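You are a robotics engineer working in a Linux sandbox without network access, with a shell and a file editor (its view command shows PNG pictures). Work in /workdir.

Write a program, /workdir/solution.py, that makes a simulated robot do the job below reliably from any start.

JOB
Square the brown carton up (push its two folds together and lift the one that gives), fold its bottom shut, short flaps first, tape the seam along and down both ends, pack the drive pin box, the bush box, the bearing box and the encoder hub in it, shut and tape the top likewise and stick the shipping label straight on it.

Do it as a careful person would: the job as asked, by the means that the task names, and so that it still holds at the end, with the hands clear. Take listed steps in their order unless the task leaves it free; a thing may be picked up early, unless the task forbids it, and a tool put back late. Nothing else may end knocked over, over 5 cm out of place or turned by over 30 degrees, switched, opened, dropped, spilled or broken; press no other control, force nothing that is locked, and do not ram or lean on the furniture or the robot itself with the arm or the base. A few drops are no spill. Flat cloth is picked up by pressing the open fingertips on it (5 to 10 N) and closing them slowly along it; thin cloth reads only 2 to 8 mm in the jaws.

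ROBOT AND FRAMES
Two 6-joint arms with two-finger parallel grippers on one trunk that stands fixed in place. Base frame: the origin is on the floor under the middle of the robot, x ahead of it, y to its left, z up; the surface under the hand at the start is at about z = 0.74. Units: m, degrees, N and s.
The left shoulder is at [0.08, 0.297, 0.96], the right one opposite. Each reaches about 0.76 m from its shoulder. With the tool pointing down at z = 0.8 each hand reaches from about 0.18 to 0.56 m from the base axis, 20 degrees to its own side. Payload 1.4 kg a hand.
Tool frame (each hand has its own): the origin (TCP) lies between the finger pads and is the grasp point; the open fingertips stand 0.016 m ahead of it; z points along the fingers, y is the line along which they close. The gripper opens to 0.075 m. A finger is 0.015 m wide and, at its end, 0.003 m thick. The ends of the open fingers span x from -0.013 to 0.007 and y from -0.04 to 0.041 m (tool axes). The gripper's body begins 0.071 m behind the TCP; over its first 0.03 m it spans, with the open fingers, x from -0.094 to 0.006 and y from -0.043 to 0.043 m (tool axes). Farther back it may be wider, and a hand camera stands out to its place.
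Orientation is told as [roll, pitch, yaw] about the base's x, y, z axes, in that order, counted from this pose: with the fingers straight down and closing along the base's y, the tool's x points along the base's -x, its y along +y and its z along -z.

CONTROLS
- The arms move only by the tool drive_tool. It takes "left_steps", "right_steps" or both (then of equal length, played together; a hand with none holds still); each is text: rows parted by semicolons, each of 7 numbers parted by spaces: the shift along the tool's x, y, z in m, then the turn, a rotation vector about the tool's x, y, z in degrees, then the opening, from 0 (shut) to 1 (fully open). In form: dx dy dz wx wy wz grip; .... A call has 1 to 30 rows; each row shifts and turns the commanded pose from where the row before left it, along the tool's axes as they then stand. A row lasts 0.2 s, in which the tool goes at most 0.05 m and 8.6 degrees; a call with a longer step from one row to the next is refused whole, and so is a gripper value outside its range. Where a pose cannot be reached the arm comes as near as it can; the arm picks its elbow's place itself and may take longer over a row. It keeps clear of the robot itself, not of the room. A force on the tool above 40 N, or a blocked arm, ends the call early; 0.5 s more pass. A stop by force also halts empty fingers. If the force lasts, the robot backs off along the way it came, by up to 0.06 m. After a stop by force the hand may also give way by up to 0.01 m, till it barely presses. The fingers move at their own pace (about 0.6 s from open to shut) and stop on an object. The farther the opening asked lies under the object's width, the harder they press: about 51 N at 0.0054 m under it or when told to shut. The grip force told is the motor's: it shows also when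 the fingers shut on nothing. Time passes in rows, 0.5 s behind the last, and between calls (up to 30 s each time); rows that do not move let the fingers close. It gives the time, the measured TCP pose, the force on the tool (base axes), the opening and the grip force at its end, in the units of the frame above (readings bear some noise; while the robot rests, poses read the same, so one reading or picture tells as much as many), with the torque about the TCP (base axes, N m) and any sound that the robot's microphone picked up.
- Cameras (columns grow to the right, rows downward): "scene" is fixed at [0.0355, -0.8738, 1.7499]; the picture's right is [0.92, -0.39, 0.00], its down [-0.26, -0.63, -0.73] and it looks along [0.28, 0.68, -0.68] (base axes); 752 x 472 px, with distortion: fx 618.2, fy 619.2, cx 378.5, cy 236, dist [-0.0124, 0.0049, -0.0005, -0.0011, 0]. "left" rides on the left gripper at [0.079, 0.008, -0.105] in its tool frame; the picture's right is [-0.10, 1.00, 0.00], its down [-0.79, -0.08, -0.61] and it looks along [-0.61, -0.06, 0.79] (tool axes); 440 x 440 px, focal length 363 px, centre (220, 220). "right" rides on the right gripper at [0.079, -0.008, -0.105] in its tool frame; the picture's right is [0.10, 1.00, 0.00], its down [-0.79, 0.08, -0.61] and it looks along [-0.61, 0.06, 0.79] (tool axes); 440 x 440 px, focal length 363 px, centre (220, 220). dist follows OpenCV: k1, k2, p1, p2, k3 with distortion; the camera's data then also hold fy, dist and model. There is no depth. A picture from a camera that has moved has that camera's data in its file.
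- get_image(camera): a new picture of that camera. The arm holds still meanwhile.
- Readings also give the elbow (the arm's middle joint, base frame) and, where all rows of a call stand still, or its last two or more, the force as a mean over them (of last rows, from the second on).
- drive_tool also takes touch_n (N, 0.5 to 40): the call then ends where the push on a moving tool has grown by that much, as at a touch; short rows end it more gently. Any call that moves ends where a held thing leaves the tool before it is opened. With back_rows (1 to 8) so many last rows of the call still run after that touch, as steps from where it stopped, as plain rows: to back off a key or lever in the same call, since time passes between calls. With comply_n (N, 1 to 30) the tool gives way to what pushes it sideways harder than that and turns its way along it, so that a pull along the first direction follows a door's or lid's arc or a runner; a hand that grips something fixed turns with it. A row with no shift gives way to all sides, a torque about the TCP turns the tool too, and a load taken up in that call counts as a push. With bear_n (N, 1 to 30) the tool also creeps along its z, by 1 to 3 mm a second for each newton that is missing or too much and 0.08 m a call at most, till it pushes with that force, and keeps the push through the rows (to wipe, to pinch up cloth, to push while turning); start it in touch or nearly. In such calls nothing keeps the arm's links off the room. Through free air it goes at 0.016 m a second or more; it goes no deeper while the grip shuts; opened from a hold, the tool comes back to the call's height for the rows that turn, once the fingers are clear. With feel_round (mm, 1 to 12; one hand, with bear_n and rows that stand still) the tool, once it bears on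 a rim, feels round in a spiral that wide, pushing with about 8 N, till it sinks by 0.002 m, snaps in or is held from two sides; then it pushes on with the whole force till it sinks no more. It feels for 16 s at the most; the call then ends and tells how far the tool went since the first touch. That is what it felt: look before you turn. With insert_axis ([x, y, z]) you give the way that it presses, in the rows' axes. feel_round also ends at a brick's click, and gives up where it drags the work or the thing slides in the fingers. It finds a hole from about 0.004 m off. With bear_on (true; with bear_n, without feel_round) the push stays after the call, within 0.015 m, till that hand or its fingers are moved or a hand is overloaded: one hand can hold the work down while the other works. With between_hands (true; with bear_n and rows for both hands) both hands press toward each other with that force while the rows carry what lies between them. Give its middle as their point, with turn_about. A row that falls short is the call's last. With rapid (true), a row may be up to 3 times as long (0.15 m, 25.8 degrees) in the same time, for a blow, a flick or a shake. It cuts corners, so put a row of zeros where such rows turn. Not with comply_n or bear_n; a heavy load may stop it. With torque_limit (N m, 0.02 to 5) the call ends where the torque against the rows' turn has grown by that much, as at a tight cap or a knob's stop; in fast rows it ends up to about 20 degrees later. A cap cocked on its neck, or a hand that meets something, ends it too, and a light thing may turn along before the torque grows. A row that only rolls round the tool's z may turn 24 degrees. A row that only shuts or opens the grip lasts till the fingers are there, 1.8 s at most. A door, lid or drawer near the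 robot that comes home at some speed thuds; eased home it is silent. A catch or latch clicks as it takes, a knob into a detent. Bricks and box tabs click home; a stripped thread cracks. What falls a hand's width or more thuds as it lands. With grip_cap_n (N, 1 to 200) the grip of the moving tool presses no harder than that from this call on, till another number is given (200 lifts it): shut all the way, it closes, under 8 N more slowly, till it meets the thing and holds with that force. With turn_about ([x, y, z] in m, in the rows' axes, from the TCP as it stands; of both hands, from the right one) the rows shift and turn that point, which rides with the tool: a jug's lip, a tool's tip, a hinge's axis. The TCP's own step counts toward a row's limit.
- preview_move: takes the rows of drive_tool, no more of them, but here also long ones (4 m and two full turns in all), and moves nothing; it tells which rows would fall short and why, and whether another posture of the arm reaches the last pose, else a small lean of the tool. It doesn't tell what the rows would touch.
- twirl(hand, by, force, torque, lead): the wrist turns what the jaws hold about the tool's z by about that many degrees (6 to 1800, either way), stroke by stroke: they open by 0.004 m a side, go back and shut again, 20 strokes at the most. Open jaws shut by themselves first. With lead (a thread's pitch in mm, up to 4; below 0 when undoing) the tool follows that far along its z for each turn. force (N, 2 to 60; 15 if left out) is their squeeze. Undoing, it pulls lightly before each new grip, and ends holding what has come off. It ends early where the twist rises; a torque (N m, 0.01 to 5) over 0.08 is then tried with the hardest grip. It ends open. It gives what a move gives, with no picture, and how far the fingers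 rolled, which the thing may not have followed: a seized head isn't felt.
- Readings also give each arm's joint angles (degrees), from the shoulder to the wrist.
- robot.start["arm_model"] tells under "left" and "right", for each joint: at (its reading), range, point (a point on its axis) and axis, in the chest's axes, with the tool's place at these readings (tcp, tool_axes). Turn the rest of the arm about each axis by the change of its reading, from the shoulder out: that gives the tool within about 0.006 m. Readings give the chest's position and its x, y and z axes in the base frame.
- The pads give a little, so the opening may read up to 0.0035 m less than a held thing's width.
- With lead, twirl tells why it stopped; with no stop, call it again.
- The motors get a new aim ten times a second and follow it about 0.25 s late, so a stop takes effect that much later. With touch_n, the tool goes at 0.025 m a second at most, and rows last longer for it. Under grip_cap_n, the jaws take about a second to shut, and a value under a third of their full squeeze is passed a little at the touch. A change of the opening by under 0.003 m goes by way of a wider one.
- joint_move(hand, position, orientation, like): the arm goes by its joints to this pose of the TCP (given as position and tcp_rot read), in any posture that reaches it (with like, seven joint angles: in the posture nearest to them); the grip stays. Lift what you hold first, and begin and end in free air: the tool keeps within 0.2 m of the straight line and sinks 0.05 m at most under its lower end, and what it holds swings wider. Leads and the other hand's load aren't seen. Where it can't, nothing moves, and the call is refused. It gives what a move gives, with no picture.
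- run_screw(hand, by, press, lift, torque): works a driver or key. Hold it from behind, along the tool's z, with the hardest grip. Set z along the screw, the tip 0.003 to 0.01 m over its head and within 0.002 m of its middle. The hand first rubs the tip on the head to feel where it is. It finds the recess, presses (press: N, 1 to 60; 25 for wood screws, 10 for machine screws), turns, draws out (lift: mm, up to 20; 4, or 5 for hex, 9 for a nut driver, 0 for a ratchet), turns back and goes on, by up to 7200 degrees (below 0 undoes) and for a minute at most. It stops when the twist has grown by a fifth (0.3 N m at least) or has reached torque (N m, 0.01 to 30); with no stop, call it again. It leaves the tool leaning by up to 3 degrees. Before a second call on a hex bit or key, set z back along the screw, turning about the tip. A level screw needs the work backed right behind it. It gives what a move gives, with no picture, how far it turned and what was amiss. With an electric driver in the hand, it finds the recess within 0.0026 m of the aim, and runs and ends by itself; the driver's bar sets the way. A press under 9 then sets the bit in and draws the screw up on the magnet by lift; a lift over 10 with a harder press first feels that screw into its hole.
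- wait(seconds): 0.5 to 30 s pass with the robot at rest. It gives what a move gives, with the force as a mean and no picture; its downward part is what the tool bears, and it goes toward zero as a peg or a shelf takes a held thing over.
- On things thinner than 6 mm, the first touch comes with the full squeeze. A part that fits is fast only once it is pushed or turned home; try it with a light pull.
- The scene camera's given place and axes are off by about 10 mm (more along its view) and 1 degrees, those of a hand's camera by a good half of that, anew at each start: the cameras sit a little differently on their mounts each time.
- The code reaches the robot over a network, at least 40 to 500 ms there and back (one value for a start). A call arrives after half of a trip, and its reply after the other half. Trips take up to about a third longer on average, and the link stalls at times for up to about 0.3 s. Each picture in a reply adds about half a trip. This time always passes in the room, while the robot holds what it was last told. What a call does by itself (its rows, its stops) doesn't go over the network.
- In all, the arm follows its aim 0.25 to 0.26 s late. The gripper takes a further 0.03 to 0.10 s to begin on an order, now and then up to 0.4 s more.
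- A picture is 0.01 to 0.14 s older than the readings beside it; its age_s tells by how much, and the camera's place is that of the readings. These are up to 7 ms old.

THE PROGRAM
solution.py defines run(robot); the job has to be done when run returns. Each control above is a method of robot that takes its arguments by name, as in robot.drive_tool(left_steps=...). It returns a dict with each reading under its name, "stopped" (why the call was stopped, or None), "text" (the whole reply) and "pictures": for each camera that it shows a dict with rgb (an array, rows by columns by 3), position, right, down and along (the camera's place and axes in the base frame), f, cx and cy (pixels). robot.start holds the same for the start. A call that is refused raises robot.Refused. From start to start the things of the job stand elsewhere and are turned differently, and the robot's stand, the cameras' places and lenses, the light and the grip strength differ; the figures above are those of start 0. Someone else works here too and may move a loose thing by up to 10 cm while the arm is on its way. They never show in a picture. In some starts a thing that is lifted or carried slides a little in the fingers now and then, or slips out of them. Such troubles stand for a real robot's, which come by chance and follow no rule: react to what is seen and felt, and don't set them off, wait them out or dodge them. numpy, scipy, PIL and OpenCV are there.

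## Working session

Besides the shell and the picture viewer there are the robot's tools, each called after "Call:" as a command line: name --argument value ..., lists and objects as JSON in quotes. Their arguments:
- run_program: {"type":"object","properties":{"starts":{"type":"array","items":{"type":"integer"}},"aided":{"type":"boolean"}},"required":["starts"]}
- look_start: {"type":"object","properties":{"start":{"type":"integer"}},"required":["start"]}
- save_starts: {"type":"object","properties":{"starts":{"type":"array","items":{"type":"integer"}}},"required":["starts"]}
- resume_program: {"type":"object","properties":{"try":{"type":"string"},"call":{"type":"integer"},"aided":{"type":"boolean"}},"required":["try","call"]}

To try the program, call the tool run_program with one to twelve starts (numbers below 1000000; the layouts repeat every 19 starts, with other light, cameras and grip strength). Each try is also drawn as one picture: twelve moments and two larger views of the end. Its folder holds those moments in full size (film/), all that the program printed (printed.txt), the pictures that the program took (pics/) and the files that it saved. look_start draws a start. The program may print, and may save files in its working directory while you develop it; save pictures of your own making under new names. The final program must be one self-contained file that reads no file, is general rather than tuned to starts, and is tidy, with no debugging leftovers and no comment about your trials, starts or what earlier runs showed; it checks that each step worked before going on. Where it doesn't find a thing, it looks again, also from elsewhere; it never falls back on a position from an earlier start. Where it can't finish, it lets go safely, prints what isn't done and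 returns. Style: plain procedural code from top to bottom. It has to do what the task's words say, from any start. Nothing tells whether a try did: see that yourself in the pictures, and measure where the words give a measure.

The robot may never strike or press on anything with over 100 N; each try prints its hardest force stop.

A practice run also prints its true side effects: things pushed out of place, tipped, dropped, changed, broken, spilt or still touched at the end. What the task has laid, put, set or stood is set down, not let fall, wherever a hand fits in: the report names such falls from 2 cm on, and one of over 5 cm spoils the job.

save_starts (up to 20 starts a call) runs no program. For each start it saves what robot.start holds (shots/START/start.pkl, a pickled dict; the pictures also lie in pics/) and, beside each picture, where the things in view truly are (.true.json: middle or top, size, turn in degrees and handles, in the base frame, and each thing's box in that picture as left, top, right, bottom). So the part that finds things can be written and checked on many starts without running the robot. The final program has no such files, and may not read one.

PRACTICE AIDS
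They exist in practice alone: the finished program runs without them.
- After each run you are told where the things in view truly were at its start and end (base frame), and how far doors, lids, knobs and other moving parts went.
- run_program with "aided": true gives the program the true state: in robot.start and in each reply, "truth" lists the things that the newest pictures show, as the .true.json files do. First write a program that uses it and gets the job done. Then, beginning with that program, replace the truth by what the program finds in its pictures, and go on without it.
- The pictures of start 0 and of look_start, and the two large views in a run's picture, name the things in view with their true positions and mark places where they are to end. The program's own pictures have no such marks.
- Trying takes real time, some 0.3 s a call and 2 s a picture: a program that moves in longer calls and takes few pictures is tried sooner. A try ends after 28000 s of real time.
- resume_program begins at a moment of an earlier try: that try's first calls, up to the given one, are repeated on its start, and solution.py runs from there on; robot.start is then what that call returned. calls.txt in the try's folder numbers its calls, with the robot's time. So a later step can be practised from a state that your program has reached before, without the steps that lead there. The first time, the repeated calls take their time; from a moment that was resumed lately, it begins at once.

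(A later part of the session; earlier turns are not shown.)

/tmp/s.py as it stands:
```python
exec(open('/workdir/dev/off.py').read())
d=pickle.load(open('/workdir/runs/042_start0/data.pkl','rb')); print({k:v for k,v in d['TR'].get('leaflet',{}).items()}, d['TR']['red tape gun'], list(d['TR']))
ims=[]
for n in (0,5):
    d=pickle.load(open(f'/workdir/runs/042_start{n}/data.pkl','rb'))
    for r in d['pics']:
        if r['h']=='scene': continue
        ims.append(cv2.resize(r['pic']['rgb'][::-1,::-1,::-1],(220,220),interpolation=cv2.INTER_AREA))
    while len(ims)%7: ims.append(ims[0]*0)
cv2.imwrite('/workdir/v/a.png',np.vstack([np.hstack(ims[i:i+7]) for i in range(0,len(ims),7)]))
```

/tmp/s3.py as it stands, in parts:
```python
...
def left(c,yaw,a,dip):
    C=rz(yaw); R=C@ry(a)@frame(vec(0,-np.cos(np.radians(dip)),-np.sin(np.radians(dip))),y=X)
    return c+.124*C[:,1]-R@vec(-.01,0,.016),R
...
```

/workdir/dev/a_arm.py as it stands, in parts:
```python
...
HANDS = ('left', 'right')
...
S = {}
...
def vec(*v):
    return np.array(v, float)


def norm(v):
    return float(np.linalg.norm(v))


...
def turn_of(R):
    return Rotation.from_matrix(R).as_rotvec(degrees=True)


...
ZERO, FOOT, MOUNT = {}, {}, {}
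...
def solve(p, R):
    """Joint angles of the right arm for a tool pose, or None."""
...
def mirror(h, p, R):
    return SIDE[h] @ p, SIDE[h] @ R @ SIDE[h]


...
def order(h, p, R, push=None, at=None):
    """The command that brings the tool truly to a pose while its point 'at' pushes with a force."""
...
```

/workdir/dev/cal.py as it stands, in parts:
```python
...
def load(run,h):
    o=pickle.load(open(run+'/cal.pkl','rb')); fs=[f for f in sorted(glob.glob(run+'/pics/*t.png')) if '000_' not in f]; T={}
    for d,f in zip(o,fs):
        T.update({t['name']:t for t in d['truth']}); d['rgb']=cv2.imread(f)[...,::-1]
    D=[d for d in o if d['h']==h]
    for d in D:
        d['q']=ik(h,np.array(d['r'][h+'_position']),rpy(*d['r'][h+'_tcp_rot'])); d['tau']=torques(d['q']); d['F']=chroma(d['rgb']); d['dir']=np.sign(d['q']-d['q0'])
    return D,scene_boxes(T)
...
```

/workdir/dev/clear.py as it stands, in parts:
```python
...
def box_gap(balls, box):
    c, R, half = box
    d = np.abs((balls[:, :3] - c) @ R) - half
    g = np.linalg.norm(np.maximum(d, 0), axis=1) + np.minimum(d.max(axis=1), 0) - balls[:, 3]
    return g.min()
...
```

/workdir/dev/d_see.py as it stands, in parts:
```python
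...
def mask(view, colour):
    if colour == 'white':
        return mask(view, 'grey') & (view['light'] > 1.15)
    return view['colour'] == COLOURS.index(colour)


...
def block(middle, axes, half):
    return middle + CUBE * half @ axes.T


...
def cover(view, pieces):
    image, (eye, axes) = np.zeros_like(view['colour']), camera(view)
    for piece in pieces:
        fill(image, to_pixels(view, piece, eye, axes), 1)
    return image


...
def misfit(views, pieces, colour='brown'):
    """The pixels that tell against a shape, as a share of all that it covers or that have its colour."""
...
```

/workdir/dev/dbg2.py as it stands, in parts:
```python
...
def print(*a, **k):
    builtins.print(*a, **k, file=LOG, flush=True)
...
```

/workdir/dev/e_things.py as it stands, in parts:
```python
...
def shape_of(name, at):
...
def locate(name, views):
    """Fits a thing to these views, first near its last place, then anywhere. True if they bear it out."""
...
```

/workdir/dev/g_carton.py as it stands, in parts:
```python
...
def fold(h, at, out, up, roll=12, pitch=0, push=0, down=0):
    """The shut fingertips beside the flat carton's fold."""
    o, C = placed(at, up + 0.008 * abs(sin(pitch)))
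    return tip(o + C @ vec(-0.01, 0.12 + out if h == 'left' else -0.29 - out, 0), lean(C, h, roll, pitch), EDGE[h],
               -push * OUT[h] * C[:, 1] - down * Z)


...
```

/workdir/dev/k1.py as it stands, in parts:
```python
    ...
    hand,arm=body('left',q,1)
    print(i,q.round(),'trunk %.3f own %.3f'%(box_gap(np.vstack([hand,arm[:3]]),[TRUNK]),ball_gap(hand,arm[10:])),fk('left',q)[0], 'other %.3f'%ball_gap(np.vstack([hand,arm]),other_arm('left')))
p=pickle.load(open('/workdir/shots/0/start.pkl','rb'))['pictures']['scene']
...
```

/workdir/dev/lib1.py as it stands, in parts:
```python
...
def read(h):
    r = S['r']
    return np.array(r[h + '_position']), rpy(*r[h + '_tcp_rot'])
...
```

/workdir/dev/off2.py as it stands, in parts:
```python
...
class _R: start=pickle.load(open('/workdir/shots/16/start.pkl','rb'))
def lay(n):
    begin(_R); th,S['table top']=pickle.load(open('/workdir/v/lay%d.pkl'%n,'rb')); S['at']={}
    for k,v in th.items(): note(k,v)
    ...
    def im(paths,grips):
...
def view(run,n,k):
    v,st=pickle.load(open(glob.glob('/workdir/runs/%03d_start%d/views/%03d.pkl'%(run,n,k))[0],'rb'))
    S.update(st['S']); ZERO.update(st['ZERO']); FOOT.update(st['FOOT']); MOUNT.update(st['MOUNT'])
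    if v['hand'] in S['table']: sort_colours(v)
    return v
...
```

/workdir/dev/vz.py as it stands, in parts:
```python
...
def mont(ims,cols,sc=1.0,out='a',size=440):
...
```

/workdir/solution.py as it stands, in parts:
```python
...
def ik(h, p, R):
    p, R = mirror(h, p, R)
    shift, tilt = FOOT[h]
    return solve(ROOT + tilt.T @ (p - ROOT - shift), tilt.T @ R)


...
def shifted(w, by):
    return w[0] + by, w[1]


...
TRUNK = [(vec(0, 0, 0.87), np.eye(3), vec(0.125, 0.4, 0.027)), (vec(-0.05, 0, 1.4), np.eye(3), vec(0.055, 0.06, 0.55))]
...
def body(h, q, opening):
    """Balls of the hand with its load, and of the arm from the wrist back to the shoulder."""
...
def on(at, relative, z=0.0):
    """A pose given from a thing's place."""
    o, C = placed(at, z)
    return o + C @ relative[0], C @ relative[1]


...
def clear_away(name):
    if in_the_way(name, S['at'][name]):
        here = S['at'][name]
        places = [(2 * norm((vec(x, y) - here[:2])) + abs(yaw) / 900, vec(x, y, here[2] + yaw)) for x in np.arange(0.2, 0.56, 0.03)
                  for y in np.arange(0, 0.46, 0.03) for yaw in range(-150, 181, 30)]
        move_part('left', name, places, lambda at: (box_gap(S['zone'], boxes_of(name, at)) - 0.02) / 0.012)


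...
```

```bash
cd /workdir; for n in 16 17; do echo "--- $n"; sed -n '/square_up/,$p' runs/045_start$n/log.txt | sed 's/ bot .* F / F /' | cut -c1-170 | head -22; done
```

```text
--- 16
== square_up t191 cpu22 call 103
   see flat carton [24, 25] ok [ 0.371 -0.116 -0.202] moved (-1,-0,-0) err (-4,-1,-0) 417/0 0.009
   still [26, 27] 0.007 err (-4,-1,-0)
      square:1291 c117 [375, -200, 0] wall 2 F [0, 0, 1] [0, 0, 1]
      square:1292 c119 [375, -202, 0] wall 2 F [-1, 10, 2] [2, -10, 2]
   span 0.405
      square:1294 c121 [381, -212, 5] wall 2 F [5, 7, 7] [-2, -5, 0]
   span 0.406
      square:1299 c123 [378, -213, 4] wall 3 F [-7, 33, 8] [0, -26, 0]
      square:1300 c125 [379, -211, 5] wall 2 F [0, 4, 4] [3, -7, -1]
      square:1301 c127 [378, -209, 5] wall 2 F [3, -4, 7] [1, -1, -2]
   span 0.477
      square:1299 c129 [378, -209, 5] wall 2 F [0, 0, 1] [0, 0, 2]
      square:1300 c131 [378, -209, 5] wall 2 F [-2, 2, 1] [3, -1, -1]
      square:1301 c133 [370, -152, 7] wall 2 F [2, -5, 14] [0, -1, -1]
   span 0.472
      square:1299 c135 [371, -158, 7] wall 2 F [-3, 2, 1] [-2, 2, 1]
      square:1300 c137 [371, -158, 7] wall 2 F [-2, 2, 1] [2, -2, -1]
      square:1301 c139 [360, -136, -8] wall 2 F [2, -8, 14] [1, -1, -2]
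   span 0.465
   span 0.465
square up: the fold did not give
--- 17
== square_up t199 cpu28 call 99
   see flat carton [23, 24] ok [ 0.411 -0.105  3.989] moved (-0,-1,0) err (-0,-3,-0) 385/0 0.009
   still [25, 26] 0.008 err (-0,-3,-0)
      square:1291 c113 [418, -187, 4] wall 2 F [0, 0, 1] [-1, 1, 1]
      square:1292 c115 [418, -189, 4] wall 2 F [-3, 11, 4] [4, -10, 2]
   span 0.405
      square:1294 c117 [398, -190, 3] wall 2 F [5, 8, 4] [4, -8, 0]
   span 0.405
  >> call 118 square:1299 stopped in row 12 (right hand): the arm was blocked (hand on something outside); the commanded pose is now the measured one
square up: stopped in row 12 (right hand): the arm was blocked (hand on something outside); the commanded pose is now the measured one
   see flat carton [27, 28] ok [ 0.391 -0.104  3.074] moved (-20,1,-1) err (-0,-1,0) 374/0 0.010
   still [29, 30] 0.003 err (-0,-1,0)
      square:1291 c138 [396, -188, 3] wall 2 F [0, 0, 2] [0, 0, 1]
      square:1292 c140 [396, -188, 3] wall 2 F [-2, 11, 1] [2, -9, 1]
   span 0.405
      square:1294 c142 [396, -187, 3] wall 2 F [7, 10, 5] [-2, -5, 1]
   span 0.405
      square:1299 c144 [391, -189, 4] wall 2 F [-5, 30, 6] [3, -28, -1]
      square:1300 c146 [392, -188, 4] wall 2 F [1, 5, 2] [2, -8, -1]
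      square:1301 c148 [392, -186, 4] wall 2 F [2, -9, 9] [1, 1, -2]
   span 0.461
      square:1299 c150 [394, -200, 4] wall 2 F [-2, 3, 2] [-1, 0, 3]
```

```bash
cd /workdir; sed -n '/square_up/,$p' runs/045_start6/log.txt | sed 's/ top [-0-9,]*//' | cut -c1-190 | head -75
```

```text
== square_up t576 cpu53 call 393
   see flat carton [57, 58] ok [ 0.384 -0.246 14.243] moved (0,2,0) err (-0,3,0) 236/80 0.012
   still [59, 60] 0.016 err (-0,3,0)
      square:1291 c407 [404, -331, 14] wall 2 bot 0,0,0,0 F [0, 1, 1] [0, 1, 1]
      square:1292 c409 [406, -330, 14] wall 2 bot 0,0,0,0 F [-1, 10, 4] [-2, -7, 0]
   span 0.410
      square:1294 c411 [328, -272, -5] wall 2 bot 0,0,0,0 F [4, 4, 3] [1, -12, 1]
   span 0.409
      square:1299 c413 [331, -266, -6] wall 4 bot 0,0,0,0 F [-2, 32, 3] [-2, -30, 1]
      square:1300 c415 [331, -264, -6] wall 13 bot 0,0,0,0 F [-1, 33, 4] [-2, -28, 2]
      square:1301 c417 [333, -248, -5] wall 40 bot 0,0,0,0 F [3, 8, 2] [0, -8, 2]
   span 0.385
   span 0.385
      square:1308 c419 [330, -248, -5] wall 135 bot 0,0,0,0 F [0, 14, 1] [0, -10, 1]
      square:1308 c421 [326, -248, -5] wall 95 bot 0,0,0,0 F [-2, 3, 1] [0, 0, 1]
      square:1309 c423 [324, -274, -6] wall 77 bot 0,0,0,0 F [1, -1, -2] [-1, 2, 0]
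      square:1310 c425 [323, -276, -6] wall 77 bot 0,0,0,0 F [1, -2, -1] [1, 1, 2]
   see carton [61, 62] ok [ 0.323 -0.276 -4.976] moved (-5,-9,0) err (-0,-0,1) 271/14 0.040 [77, -3, -1, -2, -2, -1, 0, 0, -1] wall 77 bot 0,0,0,0
   scene  wall 77 bot 0,0,0,0
   ck 3 call 435
== move_carton work 180 t640 cpu55 call 435
   still [63, 64] 0.015 err (-0,-0,1)
   see carton [65, 66] ok [ 0.421 -0.178 32.305] moved (1,-3,2) err (1,-2,0) 270/52 0.063 [84, -2, 6, 0, -1, -3, -2, -1, 1] wall 86 bot 0,0,0,0
   scene  wall 86 bot 0,0,0,0
   ck 4 call 458
== fold_short_flaps t690 cpu56 call 458
   still [67, 68] 0.041 err (1,-2,0)
      fold_short:1367 c467 [420, -176, 32] wall 86 bot 0,0,0,0 F [-1, 2, -1] [3, -1, -1]
      fold_short:1369 c469 [406, -156, 30] wall 86 bot 142,0,-1,0 F [2, -2, 1] [-4, 2, 0]
      pinch:1363 c471 [408, -158, 29] wall 86 bot 145,0,-1,0 F [1, 0, -2] [-4, 2, 0]
      pinch:1363 c473 [413, -163, 29] wall 86 bot 152,0,-1,0 F [0, 1, -2] [-4, 1, 1]
      pinch:1363 c475 [419, -164, 32] wall 85 bot 159,0,-1,0 F [2, -2, 0] [-2, 2, 1]
      fold_short:1372 c477 [420, -166, 32] wall 85 bot 162,0,-1,0 F [-1, 1, -1] [4, -1, 0]
      fold_short:1373 c479 [422, -150, 36] wall 84 bot 163,5,-1,0 F [0, 1, -1] [-3, 0, 1]
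      pinch:1363 c481 [425, -154, 36] wall 84 bot 162,4,-1,0 F [0, 1, 0] [4, -1, 0]
      pinch:1363 c483 [426, -156, 36] wall 84 bot 162,3,-1,0 F [0, -1, 0] [2, -1, 0]
      pinch:1363 c485 [426, -156, 36] wall 84 bot 162,3,-1,0 F [0, 0, 0] [2, 0, 0]
      fold_short:1375 c487 [416, -140, 36] wall 87 bot 124,3,-1,0 F [2, -2, -2] [-1, -1, -1]
      fold_short:1376 c489 [407, -148, 40] wall 88 bot 107,3,-1,0 F [1, -2, 2] [-3, 1, -2]
   see carton [69, 70] ok [ 0.407 -0.149 39.767] moved (-14,28,7) err (-0,-1,-0) 203/50 0.082 [87, 100, 100, 0, 0, -2, 0, 0, 2] wall 88 bot 107,3,-1,0
   scene  wall 88 bot 107,3,-1,0
   ck 5 call 498
== shut_and_tape t752 cpu58 call 498
   still [71, 72] 0.082 err (-0,-1,-0)
   see carton [73, 74] NO [ 0.42  -0.175 30.   ] moved (0,0,0) err (-6,2,-1) 109/133 0.145 [87, 100, 100, 0, 0, -2, 0, 0, 2] wall 88 bot 98,3,-1,0
   see carton [73, 74, 75] NO [ 0.42  -0.175 30.   ] moved (0,0,0) err (-6,2,-1) 181/204 0.138 [87, 100, 100, 0, 0, -2, 0, 0, 2] wall 88 bot 98,3,-1,0
   see carton [73, 74, 75, 76] NO [ 0.42  -0.175 30.   ] moved (0,0,0) err (-6,2,-1) 288/283 0.129 [87, 100, 100, 0, 0, -2, 0, 0, 2] wall 88 bot 98,3,-1,0
   see carton [73, 74, 75, 76, 77] NO [ 0.42  -0.175 30.   ] moved (0,0,0) err (-6,2,-1) 346/371 0.133 [87, 100, 100, 0, 0, -2, 0, 0, 2] wall 88 bot 98,3,-1,0
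the right hand finds no place to look from
   see carton [73, 74, 75, 76, 77, 78] ok [ 0.424 -0.175 31.421] moved (4,-0,1) err (-1,1,0) 908/276 0.078 [88, 100, 100, -1, -1, 0, -1, -1, 0] wall 88 bot 98,3,-1,0
   still [93, 94] 0.100 err (-1,1,0)
      fold_long:1405 c587 [426, -177, 31] wall 88 bot 98,3,-1,0 F [-4, 2, -2] [2, -1, -1]
  >> call 588 fold_long:1406 stopped in row 21 (left hand): the force on the tool passed its limit at 41 N (the readings are from after the stop); the commanded pose is now the measured one
shut and tape: stopped in row 21 (left hand): the force on the tool passed its limit at 41 N (the readings are from after the stop); the commanded pose is now the measured one
   see carton [95, 96] NO [ 0.424 -0.175 31.421] moved (0,0,0) err (2,12,0) 47/249 0.169 [88, 100, 100, -1, -1, 0, -1, -1, 0] wall 88 bot 98,3,1,1
   see carton [95, 96, 97] NO [ 0.424 -0.175 31.421] moved (0,0,0) err (2,12,0) 53/403 0.167 [88, 100, 100, -1, -1, 0, -1, -1, 0] wall 88 bot 98,3,1,1
   see carton [95, 96, 97, 98] NO [ 0.424 -0.175 31.421] moved (0,0,0) err (2,12,0) 55/552 0.176 [88, 100, 100, -1, -1, 0, -1, -1, 0] wall 88 bot 98,3,1,1
   see carton [95, 96, 97, 98, 99] NO [ 0.424 -0.175 31.421] moved (0,0,0) err (2,12,0) 61/676 0.175 [88, 100, 100, -1, -1, 0, -1, -1, 0] wall 88 bot 98,3,1,1
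the right hand finds no place to look from
   see carton [95, 96, 97, 98, 99, 100] ok [ 0.422 -0.185 30.904] moved (-2,-10,-1) err (0,3,-0) 835/370 0.086 [88, 100, 100, 0, 3, 0, -2, 0, -1] wall 88 bot 98,3,1,1
   still [115, 116] 0.100 err (0,3,-0)
      fold_long:1405 c668 [422, -188, 31] wall 88 bot 98,3,1,1 F [-4, 2, -1] [0, -1, 0]
  >> call 669 fold_long:1406 stopped in row 20 (left hand): the force on the tool passed its limit at 41 N (the readings are from after the stop); the commanded pose is now the measured one
shut and tape: stopped in row 20 (left hand): the force on the tool passed its limit at 41 N (the readings are from after the stop); the commanded pose is now the measured one
   see carton [117, 118] NO [ 0.422 -0.185 30.904] moved (0,0,0) err (2,14,1) 47/237 0.165 [88, 100, 100, 0, 3, 0, -2, 0, -1] wall 88 bot 98,3,1,2
   see carton [117, 118, 119] NO [ 0.422 -0.185 30.904] moved (0,0,0) err (2,14,1) 55/412 0.165 [88, 100, 100, 0, 3, 0, -2, 0, -1] wall 88 bot 98,3,1,2
   see carton [117, 118, 119, 120] ok [ 0.419 -0.196 30.576] moved (-3,-11,-0) err (-1,3,1) 458/157 0.090 [88, 100, 100, 1, 1, 1, 0, 2, -1] wall 88 bot 98,3,1,2
   still [121, 122] 0.079 err (-1,3,1)
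   see carton [123, 124] NO [ 0.42  -0.175 30.   ] moved (0,0,0) err (-4,4,-1) 136/117 0.139 [88, 100, 100, 1, 1, 1, 0, 2, -1] wall 88 bot 98,3,1,1
   see carton [123, 124, 125] NO [ 0.42  -0.175 30.   ] moved (0,0,0) err (-4,4,-1) 215/177 0.130 [88, 100, 100, 1, 1, 1, 0, 2, -1] wall 88 bot 98,3,1,1
   see carton [123, 124, 125, 126] NO [ 0.42  -0.175 30.   ] moved (0,0,0) err (-4,4,-1) 329/232 0.122 [88, 100, 100, 1, 1, 1, 0, 2, -1] wall 88 bot 98,3,1,1
   see carton [123, 124, 125, 126, 127] NO [ 0.42  -0.175 30.   ] moved (0,0,0) err (-4,4,-1) 402/290 0.124 [88, 100, 100, 1, 1, 1, 0, 2, -1] wall 88 bot 98,3,1,1
the right hand finds no place to look from
   see carton [123, 124, 125, 126, 127, 128] ok [ 0.423 -0.177 31.123] moved (3,-2,1) err (-0,1,0) 908/272 0.079 [88, 100, 100, 2, 0, 0, -1, -1, 1] wall 88 bot 98,3,1,1
   still [143, 144] 0.096 err (-0,1,0)
```

```bash
cd /workdir
cat > dev/k3.py <<'Q'
exec(open('/workdir/dev/off2.py').read())
lay(16)
def lagof(h,w):
    p,R=order(h,*w); p0,R0=order(h,*w[:2]); dq=solve(*mirror(h,p,R))-solve(*mirror(h,p0,R0))
    return '%s %.0fmm %.0fdeg %s'%(h[0],1000*norm(p-p0),norm(turn_of(R.T@R0)),dq[3:].round())
for n,k in ((6,59),(16,26),(17,25),(9,None)):
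    ks=sorted(int(f[-7:-4]) for f in glob.glob('/workdir/runs/045_start%d/views/*.pkl'%n)); view(45,n,k or ks[-1]); spot=S['spot']
    print(n,spot)
    for F,roll in ((23,12),(26,12),(26,30),(26,40)): print('   ',F,roll,*(lagof(h,fold(h,spot,0,0.003,roll,0,F,4*(h=='left'))) for h in HANDS))
Q
OMP_NUM_THREADS=1 timeout 100 python3 dev/k3.py; sed -n '/square_up/,$p' runs/045_start9/log.txt | sed 's/ bot .* F / F /' | cut -c1-150 | sed -n 8,14p; sed -n '/make_room/,/square_up/p' runs/045_start6/log.txt | cut -c1-170 | awk '!/flat carton/' | head -40
```

```text
6 [ 0.335 -0.18  -5.   ]
    23 12 l 100mm 25deg [-19. -17.   6.] r 103mm 30deg [ 15. -22.   6.]
    26 12 l 113mm 29deg [-21. -19.   7.] r 116mm 33deg [ 17. -25.   7.]
    26 30 l 83mm 22deg [-16. -15.   6.] r 108mm 31deg [ 18. -21.   6.]
    26 40 l 64mm 17deg [-13. -11.   5.] r 97mm 29deg [ 17. -18.   5.]
16 [ 0.365 -0.13   5.   ]
    23 12 l 105mm 26deg [-20. -16.   6.] r 100mm 29deg [ 14. -23.   6.]
    26 12 l 118mm 29deg [-23. -18.   7.] r 113mm 33deg [ 16. -26.   7.]
    26 30 l 87mm 22deg [-18. -14.   6.] r 104mm 31deg [ 17. -22.   6.]
    26 40 l 68mm 17deg [-14. -10.   5.] r 93mm 28deg [ 16. -19.   5.]
17 [ 0.38  -0.105  5.   ]
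    23 12 l 102mm 26deg [-19. -17.   6.] r 97mm 29deg [ 12. -24.   6.]
    26 12 l 115mm 29deg [-21. -19.   7.] r 108mm 33deg [ 14. -27.   7.]
    26 30 l 84mm 22deg [-16. -15.   6.] r 100mm 31deg [ 15. -23.   6.]
    26 40 l 64mm 17deg [-13. -12.   5.] r 90mm 28deg [ 15. -20.   5.]
9 [ 0.365 -0.105  5.   ]
    23 12 l 102mm 26deg [-19. -16.   6.] r 97mm 29deg [ 12. -24.   6.]
    26 12 l 114mm 29deg [-22. -19.   7.] r 109mm 33deg [ 14. -27.   7.]
    26 30 l 83mm 22deg [-17. -15.   6.] r 101mm 31deg [ 15. -23.   6.]
    26 40 l 63mm 17deg [-13. -11.   5.] r 91mm 28deg [ 15. -20.   5.]
   span 0.406
  >> call 145 square:1299 stopped in row 12 (right hand): the arm was blocked (hand on something outside); the commanded pose is now the measured one
square up: stopped in row 12 (right hand): the arm was blocked (hand on something outside); the commanded pose is now the measured one
   see flat carton [32, 33] ok [ 0.373 -0.105  4.732] moved (-84,81,-14) err (-4,8,-0) 177/24 0.013
   still [34, 35] 0.004 err (-1,1,1)
      square:1291 c165 [381, -191, 4] wall 2 F [0, 0, 2] [0, -1, 1]
      square:1292 c167 [381, -193, 4] wall 2 F [-3, 11, 3] [3, -11, 4]
== make_room t128 cpu20 call 64
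PLAN 6s work [ 0.42  -0.175 30.   ] aside [ 0.37 -0.28 12.  ] spot [ 0.335 -0.18  -5.   ] park [ 0.35 -0.65 35.  ] flat [ 0.384 -0.248 14.192] clear ['bearing box', 'enco
== clear_away bush box t128 cpu26 call 64
== clear_away drive pin box t128 cpu26 call 64
== clear_away encoder hub t128 cpu26 call 64
   see encoder hub [19] ok [ 0.418 -0.027 -5.322] moved (-1,0,0) err (-3,3,-0) 37/6 
   gap 0.0253
   see encoder hub [21] ok [ 0.5    0.149 51.346] moved (0,-1,-3) err (-4,3,-0) 48/0 
== clear_away bearing box t162 cpu27 call 84
   see bearing box [22] ok [ 0.266 -0.066 76.62 ] moved (-3,1,-1) err (-5,3,1) 85/0 
   gap 0.0514
  >> call 98 let_go:1170 left hand out of reach, approached as far as the arm can: row 1 (row 1: the arm would meet the robot's body; short by 0.009 m and 0.0 degrees)
clear away: a move fell short
   see bearing box [24] ok [ 0.265 -0.067 76.267] moved (-1,-0,-0) err (-4,2,0) 85/0 
   see bearing box [25] ok [ 0.266 -0.066 76.258] moved (2,1,-0) err (-3,3,0) 85/0 
   gap 0.0514
  >> call 126 let_go:1170 left hand out of reach, approached as far as the arm can: row 1 (row 1: the arm would meet the robot's body; short by 0.011 m and 0.0 degrees)
clear away: a move fell short
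   see bearing box [27] ok [ 0.265 -0.066 75.303] moved (-1,0,-1) err (-5,1,0) 85/0 
   see bearing box [28] ok [ 0.267 -0.064 75.595] moved (2,1,0) err (-3,3,1) 85/0 
   gap 0.0516
  >> call 154 let_go:1170 left hand out of reach, approached as far as the arm can: row 1 (row 1: the arm would meet the robot's body; short by 0.013 m and 0.0 degrees)
clear away: a move fell short
   see bearing box [30] ok [ 0.268 -0.065 75.223] moved (1,-0,-0) err (-3,2,0) 85/0 
   see bearing box [31] ok [ 0.269 -0.064 75.274] moved (1,1,0) err (-2,3,0) 85/0 
   gap 0.0514
  >> call 182 let_go:1170 left hand out of reach, approached as far as the arm can: row 1 (row 1: the arm would meet the robot's body; short by 0.013 m and 0.0 degrees)
clear away: a move fell short
   see bearing box [33] ok [ 0.269 -0.063 74.84 ] moved (-0,1,-0) err (-3,2,-0) 87/0 
   see bearing box [34] ok [ 0.269 -0.062 74.882] moved (1,1,0) err (-3,3,-0) 85/0 
   gap 0.0516
  >> call 210 let_go:1170 left hand out of reach, approached as far as the arm can: row 1 (row 1: the arm would meet the robot's body; short by 0.01 m and 0.0 degrees)
clear away: a move fell short
make room: a move fell short
   see bearing box [36] ok [ 0.269 -0.061 74.266] moved (0,1,-1) err (-4,2,0) 87/0 
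PLAN 9s work [ 0.42  -0.175 30.   ] aside [ 0.37 -0.28 12.  ] spot [ 0.335 -0.18  -5.   ] park [ 0.35 -0.65 35.  ] flat [ 0.384 -0.248 14.192] clear ['bearing box']
== clear_away bush box t346 cpu40 call 225
== clear_away encoder hub t346 cpu40 call 225
== clear_away drive pin box t346 cpu40 call 225
== clear_away bearing box t346 cpu40 call 225
```

```bash
cd /workdir; grep -h -A26 "^def fold_short" dev/p3.py | cut -c1-220; cat > dev/k4.py <<'Q'
exec(open('/workdir/dev/off2.py').read())
lay(6); v=view(45,6,23); 
for k in (23,):
    g=S['grasp']['left']; print(g[0],S['at']['bearing box'],S['goal']['left'][0])
import re
print([l for l in open('/workdir/runs/045_start6/log.txt') if 'bearing' in l][-3:])
Q
OMP_NUM_THREADS=1 timeout 100 python3 dev/k4.py | cut -c1-600; python3 - <<'Q'
import json,glob
print(open(sorted(glob.glob('/workdir/runs/045_start6/pics/*left.json'))[-1]).read()[:100])
Q
./V 45 6 carton 4 0.45 0 65 66 69 70 73 74 75 76
```

```text
[ 0.004 -0.     0.021] [ 0.266 -0.066 76.62 ] [ 0.267 -0.062  0.821]
['   see bearing box [51] ok [ 0.348 -0.027 74.633] moved (1,0,0) err (-3,3,1) 85/0 \n', '   see bearing box [53] ok [ 0.379  0.031 44.671] moved (-1,1,0) err (-3,4,1) 87/0 \n', 'Not done: shut and tape the bottom; lay the carton on its side; stand it upright; pack the drive pin box; pack the bush box; pack the bearing box; pack the encoder hub; bring the carton back; fold the short top flaps; shut and tape the top; stick the label on; put the tape gun back\n']
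{"position": [0.4132, 0.1565, 1.004], "right": [0.8744, 0.4772, 0.087], "down": [-0.1179, 0.0352, 0.
```

View /workdir/v/a.png

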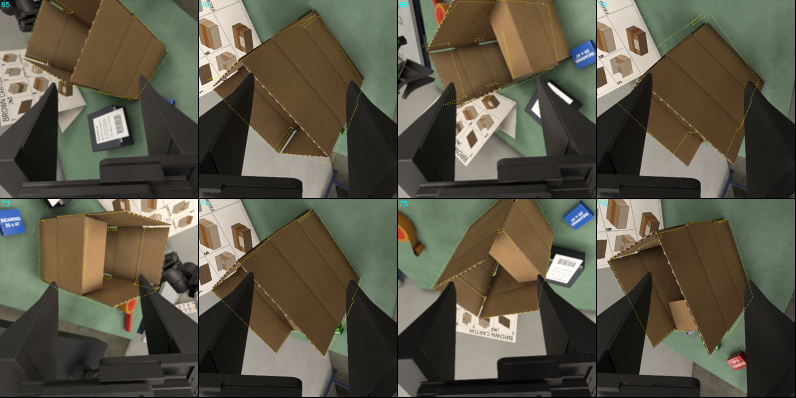

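```bash
cd /workdir; grep -h -A24 "def fold_short\|def short" dev/p3.py dev/p3x.py dev/p2.py dev/f[4-9].py | grep -i "need\|hold\|brace" | head -8 | cut -c1-260; cat > dev/k5.py <<'Q'
exec(open('/workdir/dev/off2.py').read())
ims=[]
for ks,fl in (((65,66),0),((73,74),100)):
    V=[view(45,6,k) for k in ks]; S['at']['carton'][4:8]=(fl,0,0,0); S['at']['carton'][3]=86; print(locate('carton',V),S['at']['carton'])
    for v in V:
        P=shape_of('carton',S['at']['carton'])['brown']; c=cover(v,P)>0; im=v['rgb'].astype(np.uint8).copy()
        im[c&mask(v,'table')]=(0,255,0); im[c&mask(v,'grey')]=(255,255,0); im[~c&mask(v,'brown')]=(255,0,0); ims.append(im); print(misfit([v],P))
mont(ims,4,.55)
Q
OMP_NUM_THREADS=1 timeout 100 python3 dev/k5.py
```

```text
            drive({h: [at(h, a, 0.05, g=g, force=2)]}, {h: g / 0.075}, step=0.006, hold=1)
        both(lambda h: [at(h, a, 0.05, g=g, force=2)], grips={h: g / 0.075 for h in HANDS}, step=0.006, hold=1)
        both(lambda h: [at(h, a, 0.05, g=g, force=2)], grips={h: g / 0.075 for h in HANDS}, step=0.006, hold=1); ang('a%d' % a); show('')
True [ 0.419 -0.176 32.339 85.284  0.375 -0.329  0.629 -0.891 -2.162 -0.57  -0.868  1.494]
0.041365939803439805
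0.06053919989692714
True [  0.424  -0.174  31.208  88.229 100.      2.246  -1.172  -0.961  -0.206  -0.806  -1.702   1.148]
0.05375192318928078
0.06424104604889141
```

View /workdir/v/a.png

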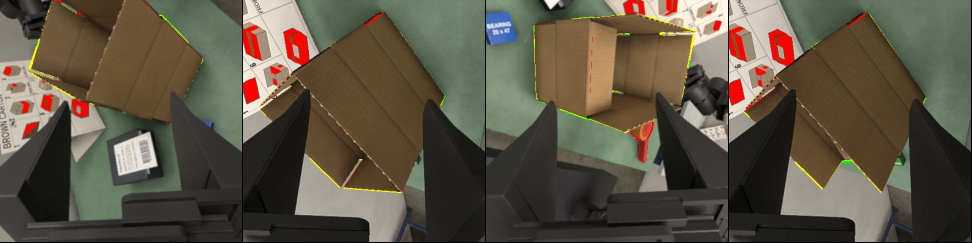

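```bash
cd /workdir; sed -n 1170p runs/045_start6/solution.py; cat > dev/k4.py <<'Q'
exec(open('/workdir/dev/off2.py').read())
lay(6); v=view(45,6,23); S['zone']=pickle.load(open('/workdir/runs/045_start6/ck_02.pkl','rb'))['zone']
take_hold=lambda *a:None; lift=lambda *a:None
def put_down(h,at):
    for z in (.06,.015,0):
        w=shifted(on(at,S['grasp'][h]),z*Z); q=ik(h,*w); hand,arm=body(h,q,.69); d=cdist(hand[:,:3],arm[10:,:3])-hand[:,3:]-arm[10:,3]; i,j=np.unravel_index(d.argmin(),d.shape)
        b=np.vstack([hand,arm[:3]]); g=[box_gap(x[None],TRUNK) for x in b]; k=np.argmin(g)
        print(at,q.round(),'own %.3f'%d.min(),i,j,hand[i],'trunk %.3f'%g[k],k,b[k])
clear_away('bearing box')
Q
OMP_NUM_THREADS=1 timeout 100 python3 dev/k4.py; grep -h "robot's body" runs/0[0-3]*/log.txt runs/04[0-3]*/log.txt | cut -c1-120 | head -8; cat dev/clear.py | head -30 | cut -c1-200
```

```text
    go(**{h: shifted(w, 0.015 * Z)}, step=0.03)
[ 0.23  0.03 76.62] [ 64.  26. 111.  43.  89. -40.] own 0.170 77 3 [0.251 0.118 0.939 0.02 ] trunk 0.035 40 [ 0.161 -0.052  0.883  0.001]
[ 0.23  0.03 76.62] [ 64.  32. 114.  34.  89. -40.] own 0.176 77 5 [0.251 0.118 0.894 0.02 ] trunk 0.036 40 [ 0.161 -0.052  0.838  0.001]
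[ 0.23  0.03 76.62] [ 64.  34. 115.  31.  89. -40.] own 0.178 77 5 [0.251 0.118 0.879 0.02 ] trunk 0.040 40 [ 0.161 -0.052  0.823  0.001]
  >> ["left hand out of reach, approached as far as the arm can: row 2 (row 2: the arm would meet the robot's body; shor
  >> ["left hand out of reach, approached as far as the arm can: row 1 (row 1: the arm would meet the robot's body; shor
  >> ["left hand out of reach, approached as far as the arm can: row 1 (row 1: the arm would meet the robot's body; shor
  >> ["left hand out of reach, approached as far as the arm can: row 1 (row 1: the arm would meet the robot's body; shor
  >> ["left hand out of reach, approached as far as the arm can: row 1 (row 1: the arm would meet the robot's body; shor
  >> ["left hand out of reach, approached as far as the arm can: row 1 (row 1: the arm would meet the robot's body; shor
  >> ["right hand out of reach, approached as far as the arm can: row 10 (row 10: the arm would meet the robot's body; s
  >> ["right hand out of reach, approached as far as the arm can: row 1 (row 1: the arm would meet the robot's body; sho
def hand_balls(gap):
    b = []
    for s in (-1, 1):
        for z, t in ((0.015, 0.003), (0.0, 0.006), (-0.015, 0.009), (-0.03, 0.016), (-0.045, 0.023), (-0.06, 0.03), (-0.075, 0.03)):
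            b += [(0.005, s * gap / 2, z, 0.001), (0.005, s * (gap / 2 + t), z, 0.001)]
        for x, z, t in ((-0.01, 0.015, 0.003), (-0.021, 0.003, 0.005), (-0.032, -0.01, 0.007), (-0.044, -0.023, 0.01), (-0.055, -0.035, 0.013), (-0.078, -0.052, 0.018), (-0.1, -0.062, 0.022), (-0.05, 
            b += [(x, s * gap / 2, z, 0.001), (x, s * (gap / 2 + t), z, 0.001)]
    b += [(x, y, -0.083, 0.013) for x in (-0.088, -0.065, -0.04, -0.01) for y in (-0.033, 0, 0.033)]
    b += [(-0.044, 0, z, 0.031) for z in (-0.11, -0.13, -0.15, -0.17, -0.185)]
    b += [(x, 0, -0.125, 0.009) for x in (0.0, 0.02, 0.04, 0.06)] + [(0.086, 0, -0.118, 0.02)]
    return np.array(b)
def arm_balls(h, p, R, gap=0.0):
    q = ik(h, p, R)
    if q is None: return None
    b = hand_balls(gap); b[:, :3] = b[:, :3] @ R.T + p
    _, _, (p1, p2, p3, p4, p5, _), ax = chain(q); up4 = -ax[4]; up3 = rz(q[0]) @ ry(q[1] + q[2] - 90)[:, 2]
    c = [(*(p5 + 0.065 * up4), 0.04), (*((p4 + p5) / 2 + 0.04 * up4), 0.035), (*p4, 0.038), (*p3, 0.05)]
    c += [(*(p4 + t * (p3 + 0.06 * up3 - p4)), 0.035) for t in np.linspace(0.15, 1, 6)]
    c += [(*(p2 + t * (p3 - p2)), 0.04) for t in np.linspace(0.2, 0.8, 4)]
    c = np.array(c); c[:, :3] = ((c[:, :3] - ROOT) @ FOOT[h][1].T + ROOT + FOOT[h][0]) @ SIDE[h]
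    if h == 'right' and S['load'][h][0] > 3 and 'b' in S:
        G = R @ S['b'][1].T; o = p - G @ S['b'][0]
        g = np.array([(x, -0.019, 0, 0.018) for x in (-0.14, -0.11, -0.08, -0.04)] + [(0.035 + 0.03 * np.cos(a), 0.008 + 0.03 * np.sin(a), 0, 0.03) for a in np.arange(6) * 1.047] + [(0.09, -0.025, z, 
        g[:, :3] = g[:, :3] @ G.T + o
        return np.vstack([b, c[:4], g, c[4:]])
    return np.vstack([b, c])
NH = len(hand_balls(0))
def box_gap(balls, box):
    c, R, half = box
    d = np.abs((balls[:, :3] - c) @ R) - half
```

```bash
cd /workdir; cat >> dev/k4.py <<'Q'
w=shifted(on(vec(.23,.03,76.62),S['grasp']['left']),.05*Z); p,R=order('left',*w); print(p-w[0],turn_of(R@w[1].T), FOOT['left'][0], ZERO['left'])
hand=body('left',ik('left',*w),.69)[0]; loc=(hand[:,:3]-w[0])@w[1]; nom=loc@R.T+p; k=np.argsort(nom[:,0]-hand[:,3])[:3]; print(nom[k],loc[k])
Q
OMP_NUM_THREADS=1 timeout 100 python3 dev/k4.py | tail -7; cat > dev/k6.py <<'Q'
exec(open('/workdir/dev/off2.py').read())
for n in (0,16,11):
    im=pickle.load(open('/workdir/shots/%d/start.pkl'%n,'rb'))['pictures']['scene']; I=np.array(im['rgb']).astype(np.uint8).copy()
    A=np.array([im['right'],im['down'],im['along']]).T
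    for b in TRUNK[:1]:
        c=(block(*b)-im['position'])@A; uv=(c[:,:2]/c[:,2:]*im['f']+(im['cx'],im['cy'])).astype(int)
        for i in range(8):
            for j in range(i):
                if bin(i^j).count('1')==1: cv2.line(I,tuple(uv[i].tolist()),tuple(uv[j].tolist()),(255,255,0),1)
    if n==16: a=I[:,:470]
    if n==11: mont([a,I[:,280:]],2,1)
Q
OMP_NUM_THREADS=1 timeout 100 python3 dev/k6.py
```

```text
[ 0.23  0.03 76.62] [ 64.  34. 115.  31.  89. -40.] own 0.178 77 5 [0.251 0.118 0.879 0.02 ] trunk 0.040 40 [ 0.161 -0.052  0.823  0.001]
[-0.005 -0.015  0.003] [-3.177 -0.873  0.469] [ 0.008 -0.     0.001] [-0.293  0.193  0.67   2.04   0.154 -0.77 ]
[[ 0.156 -0.065  0.879]
 [ 0.159 -0.014  0.88 ]
 [ 0.173 -0.055  0.9  ]] [[-0.1   -0.048 -0.062]
 [-0.05  -0.056 -0.065]
 [-0.088 -0.033 -0.083]]
```

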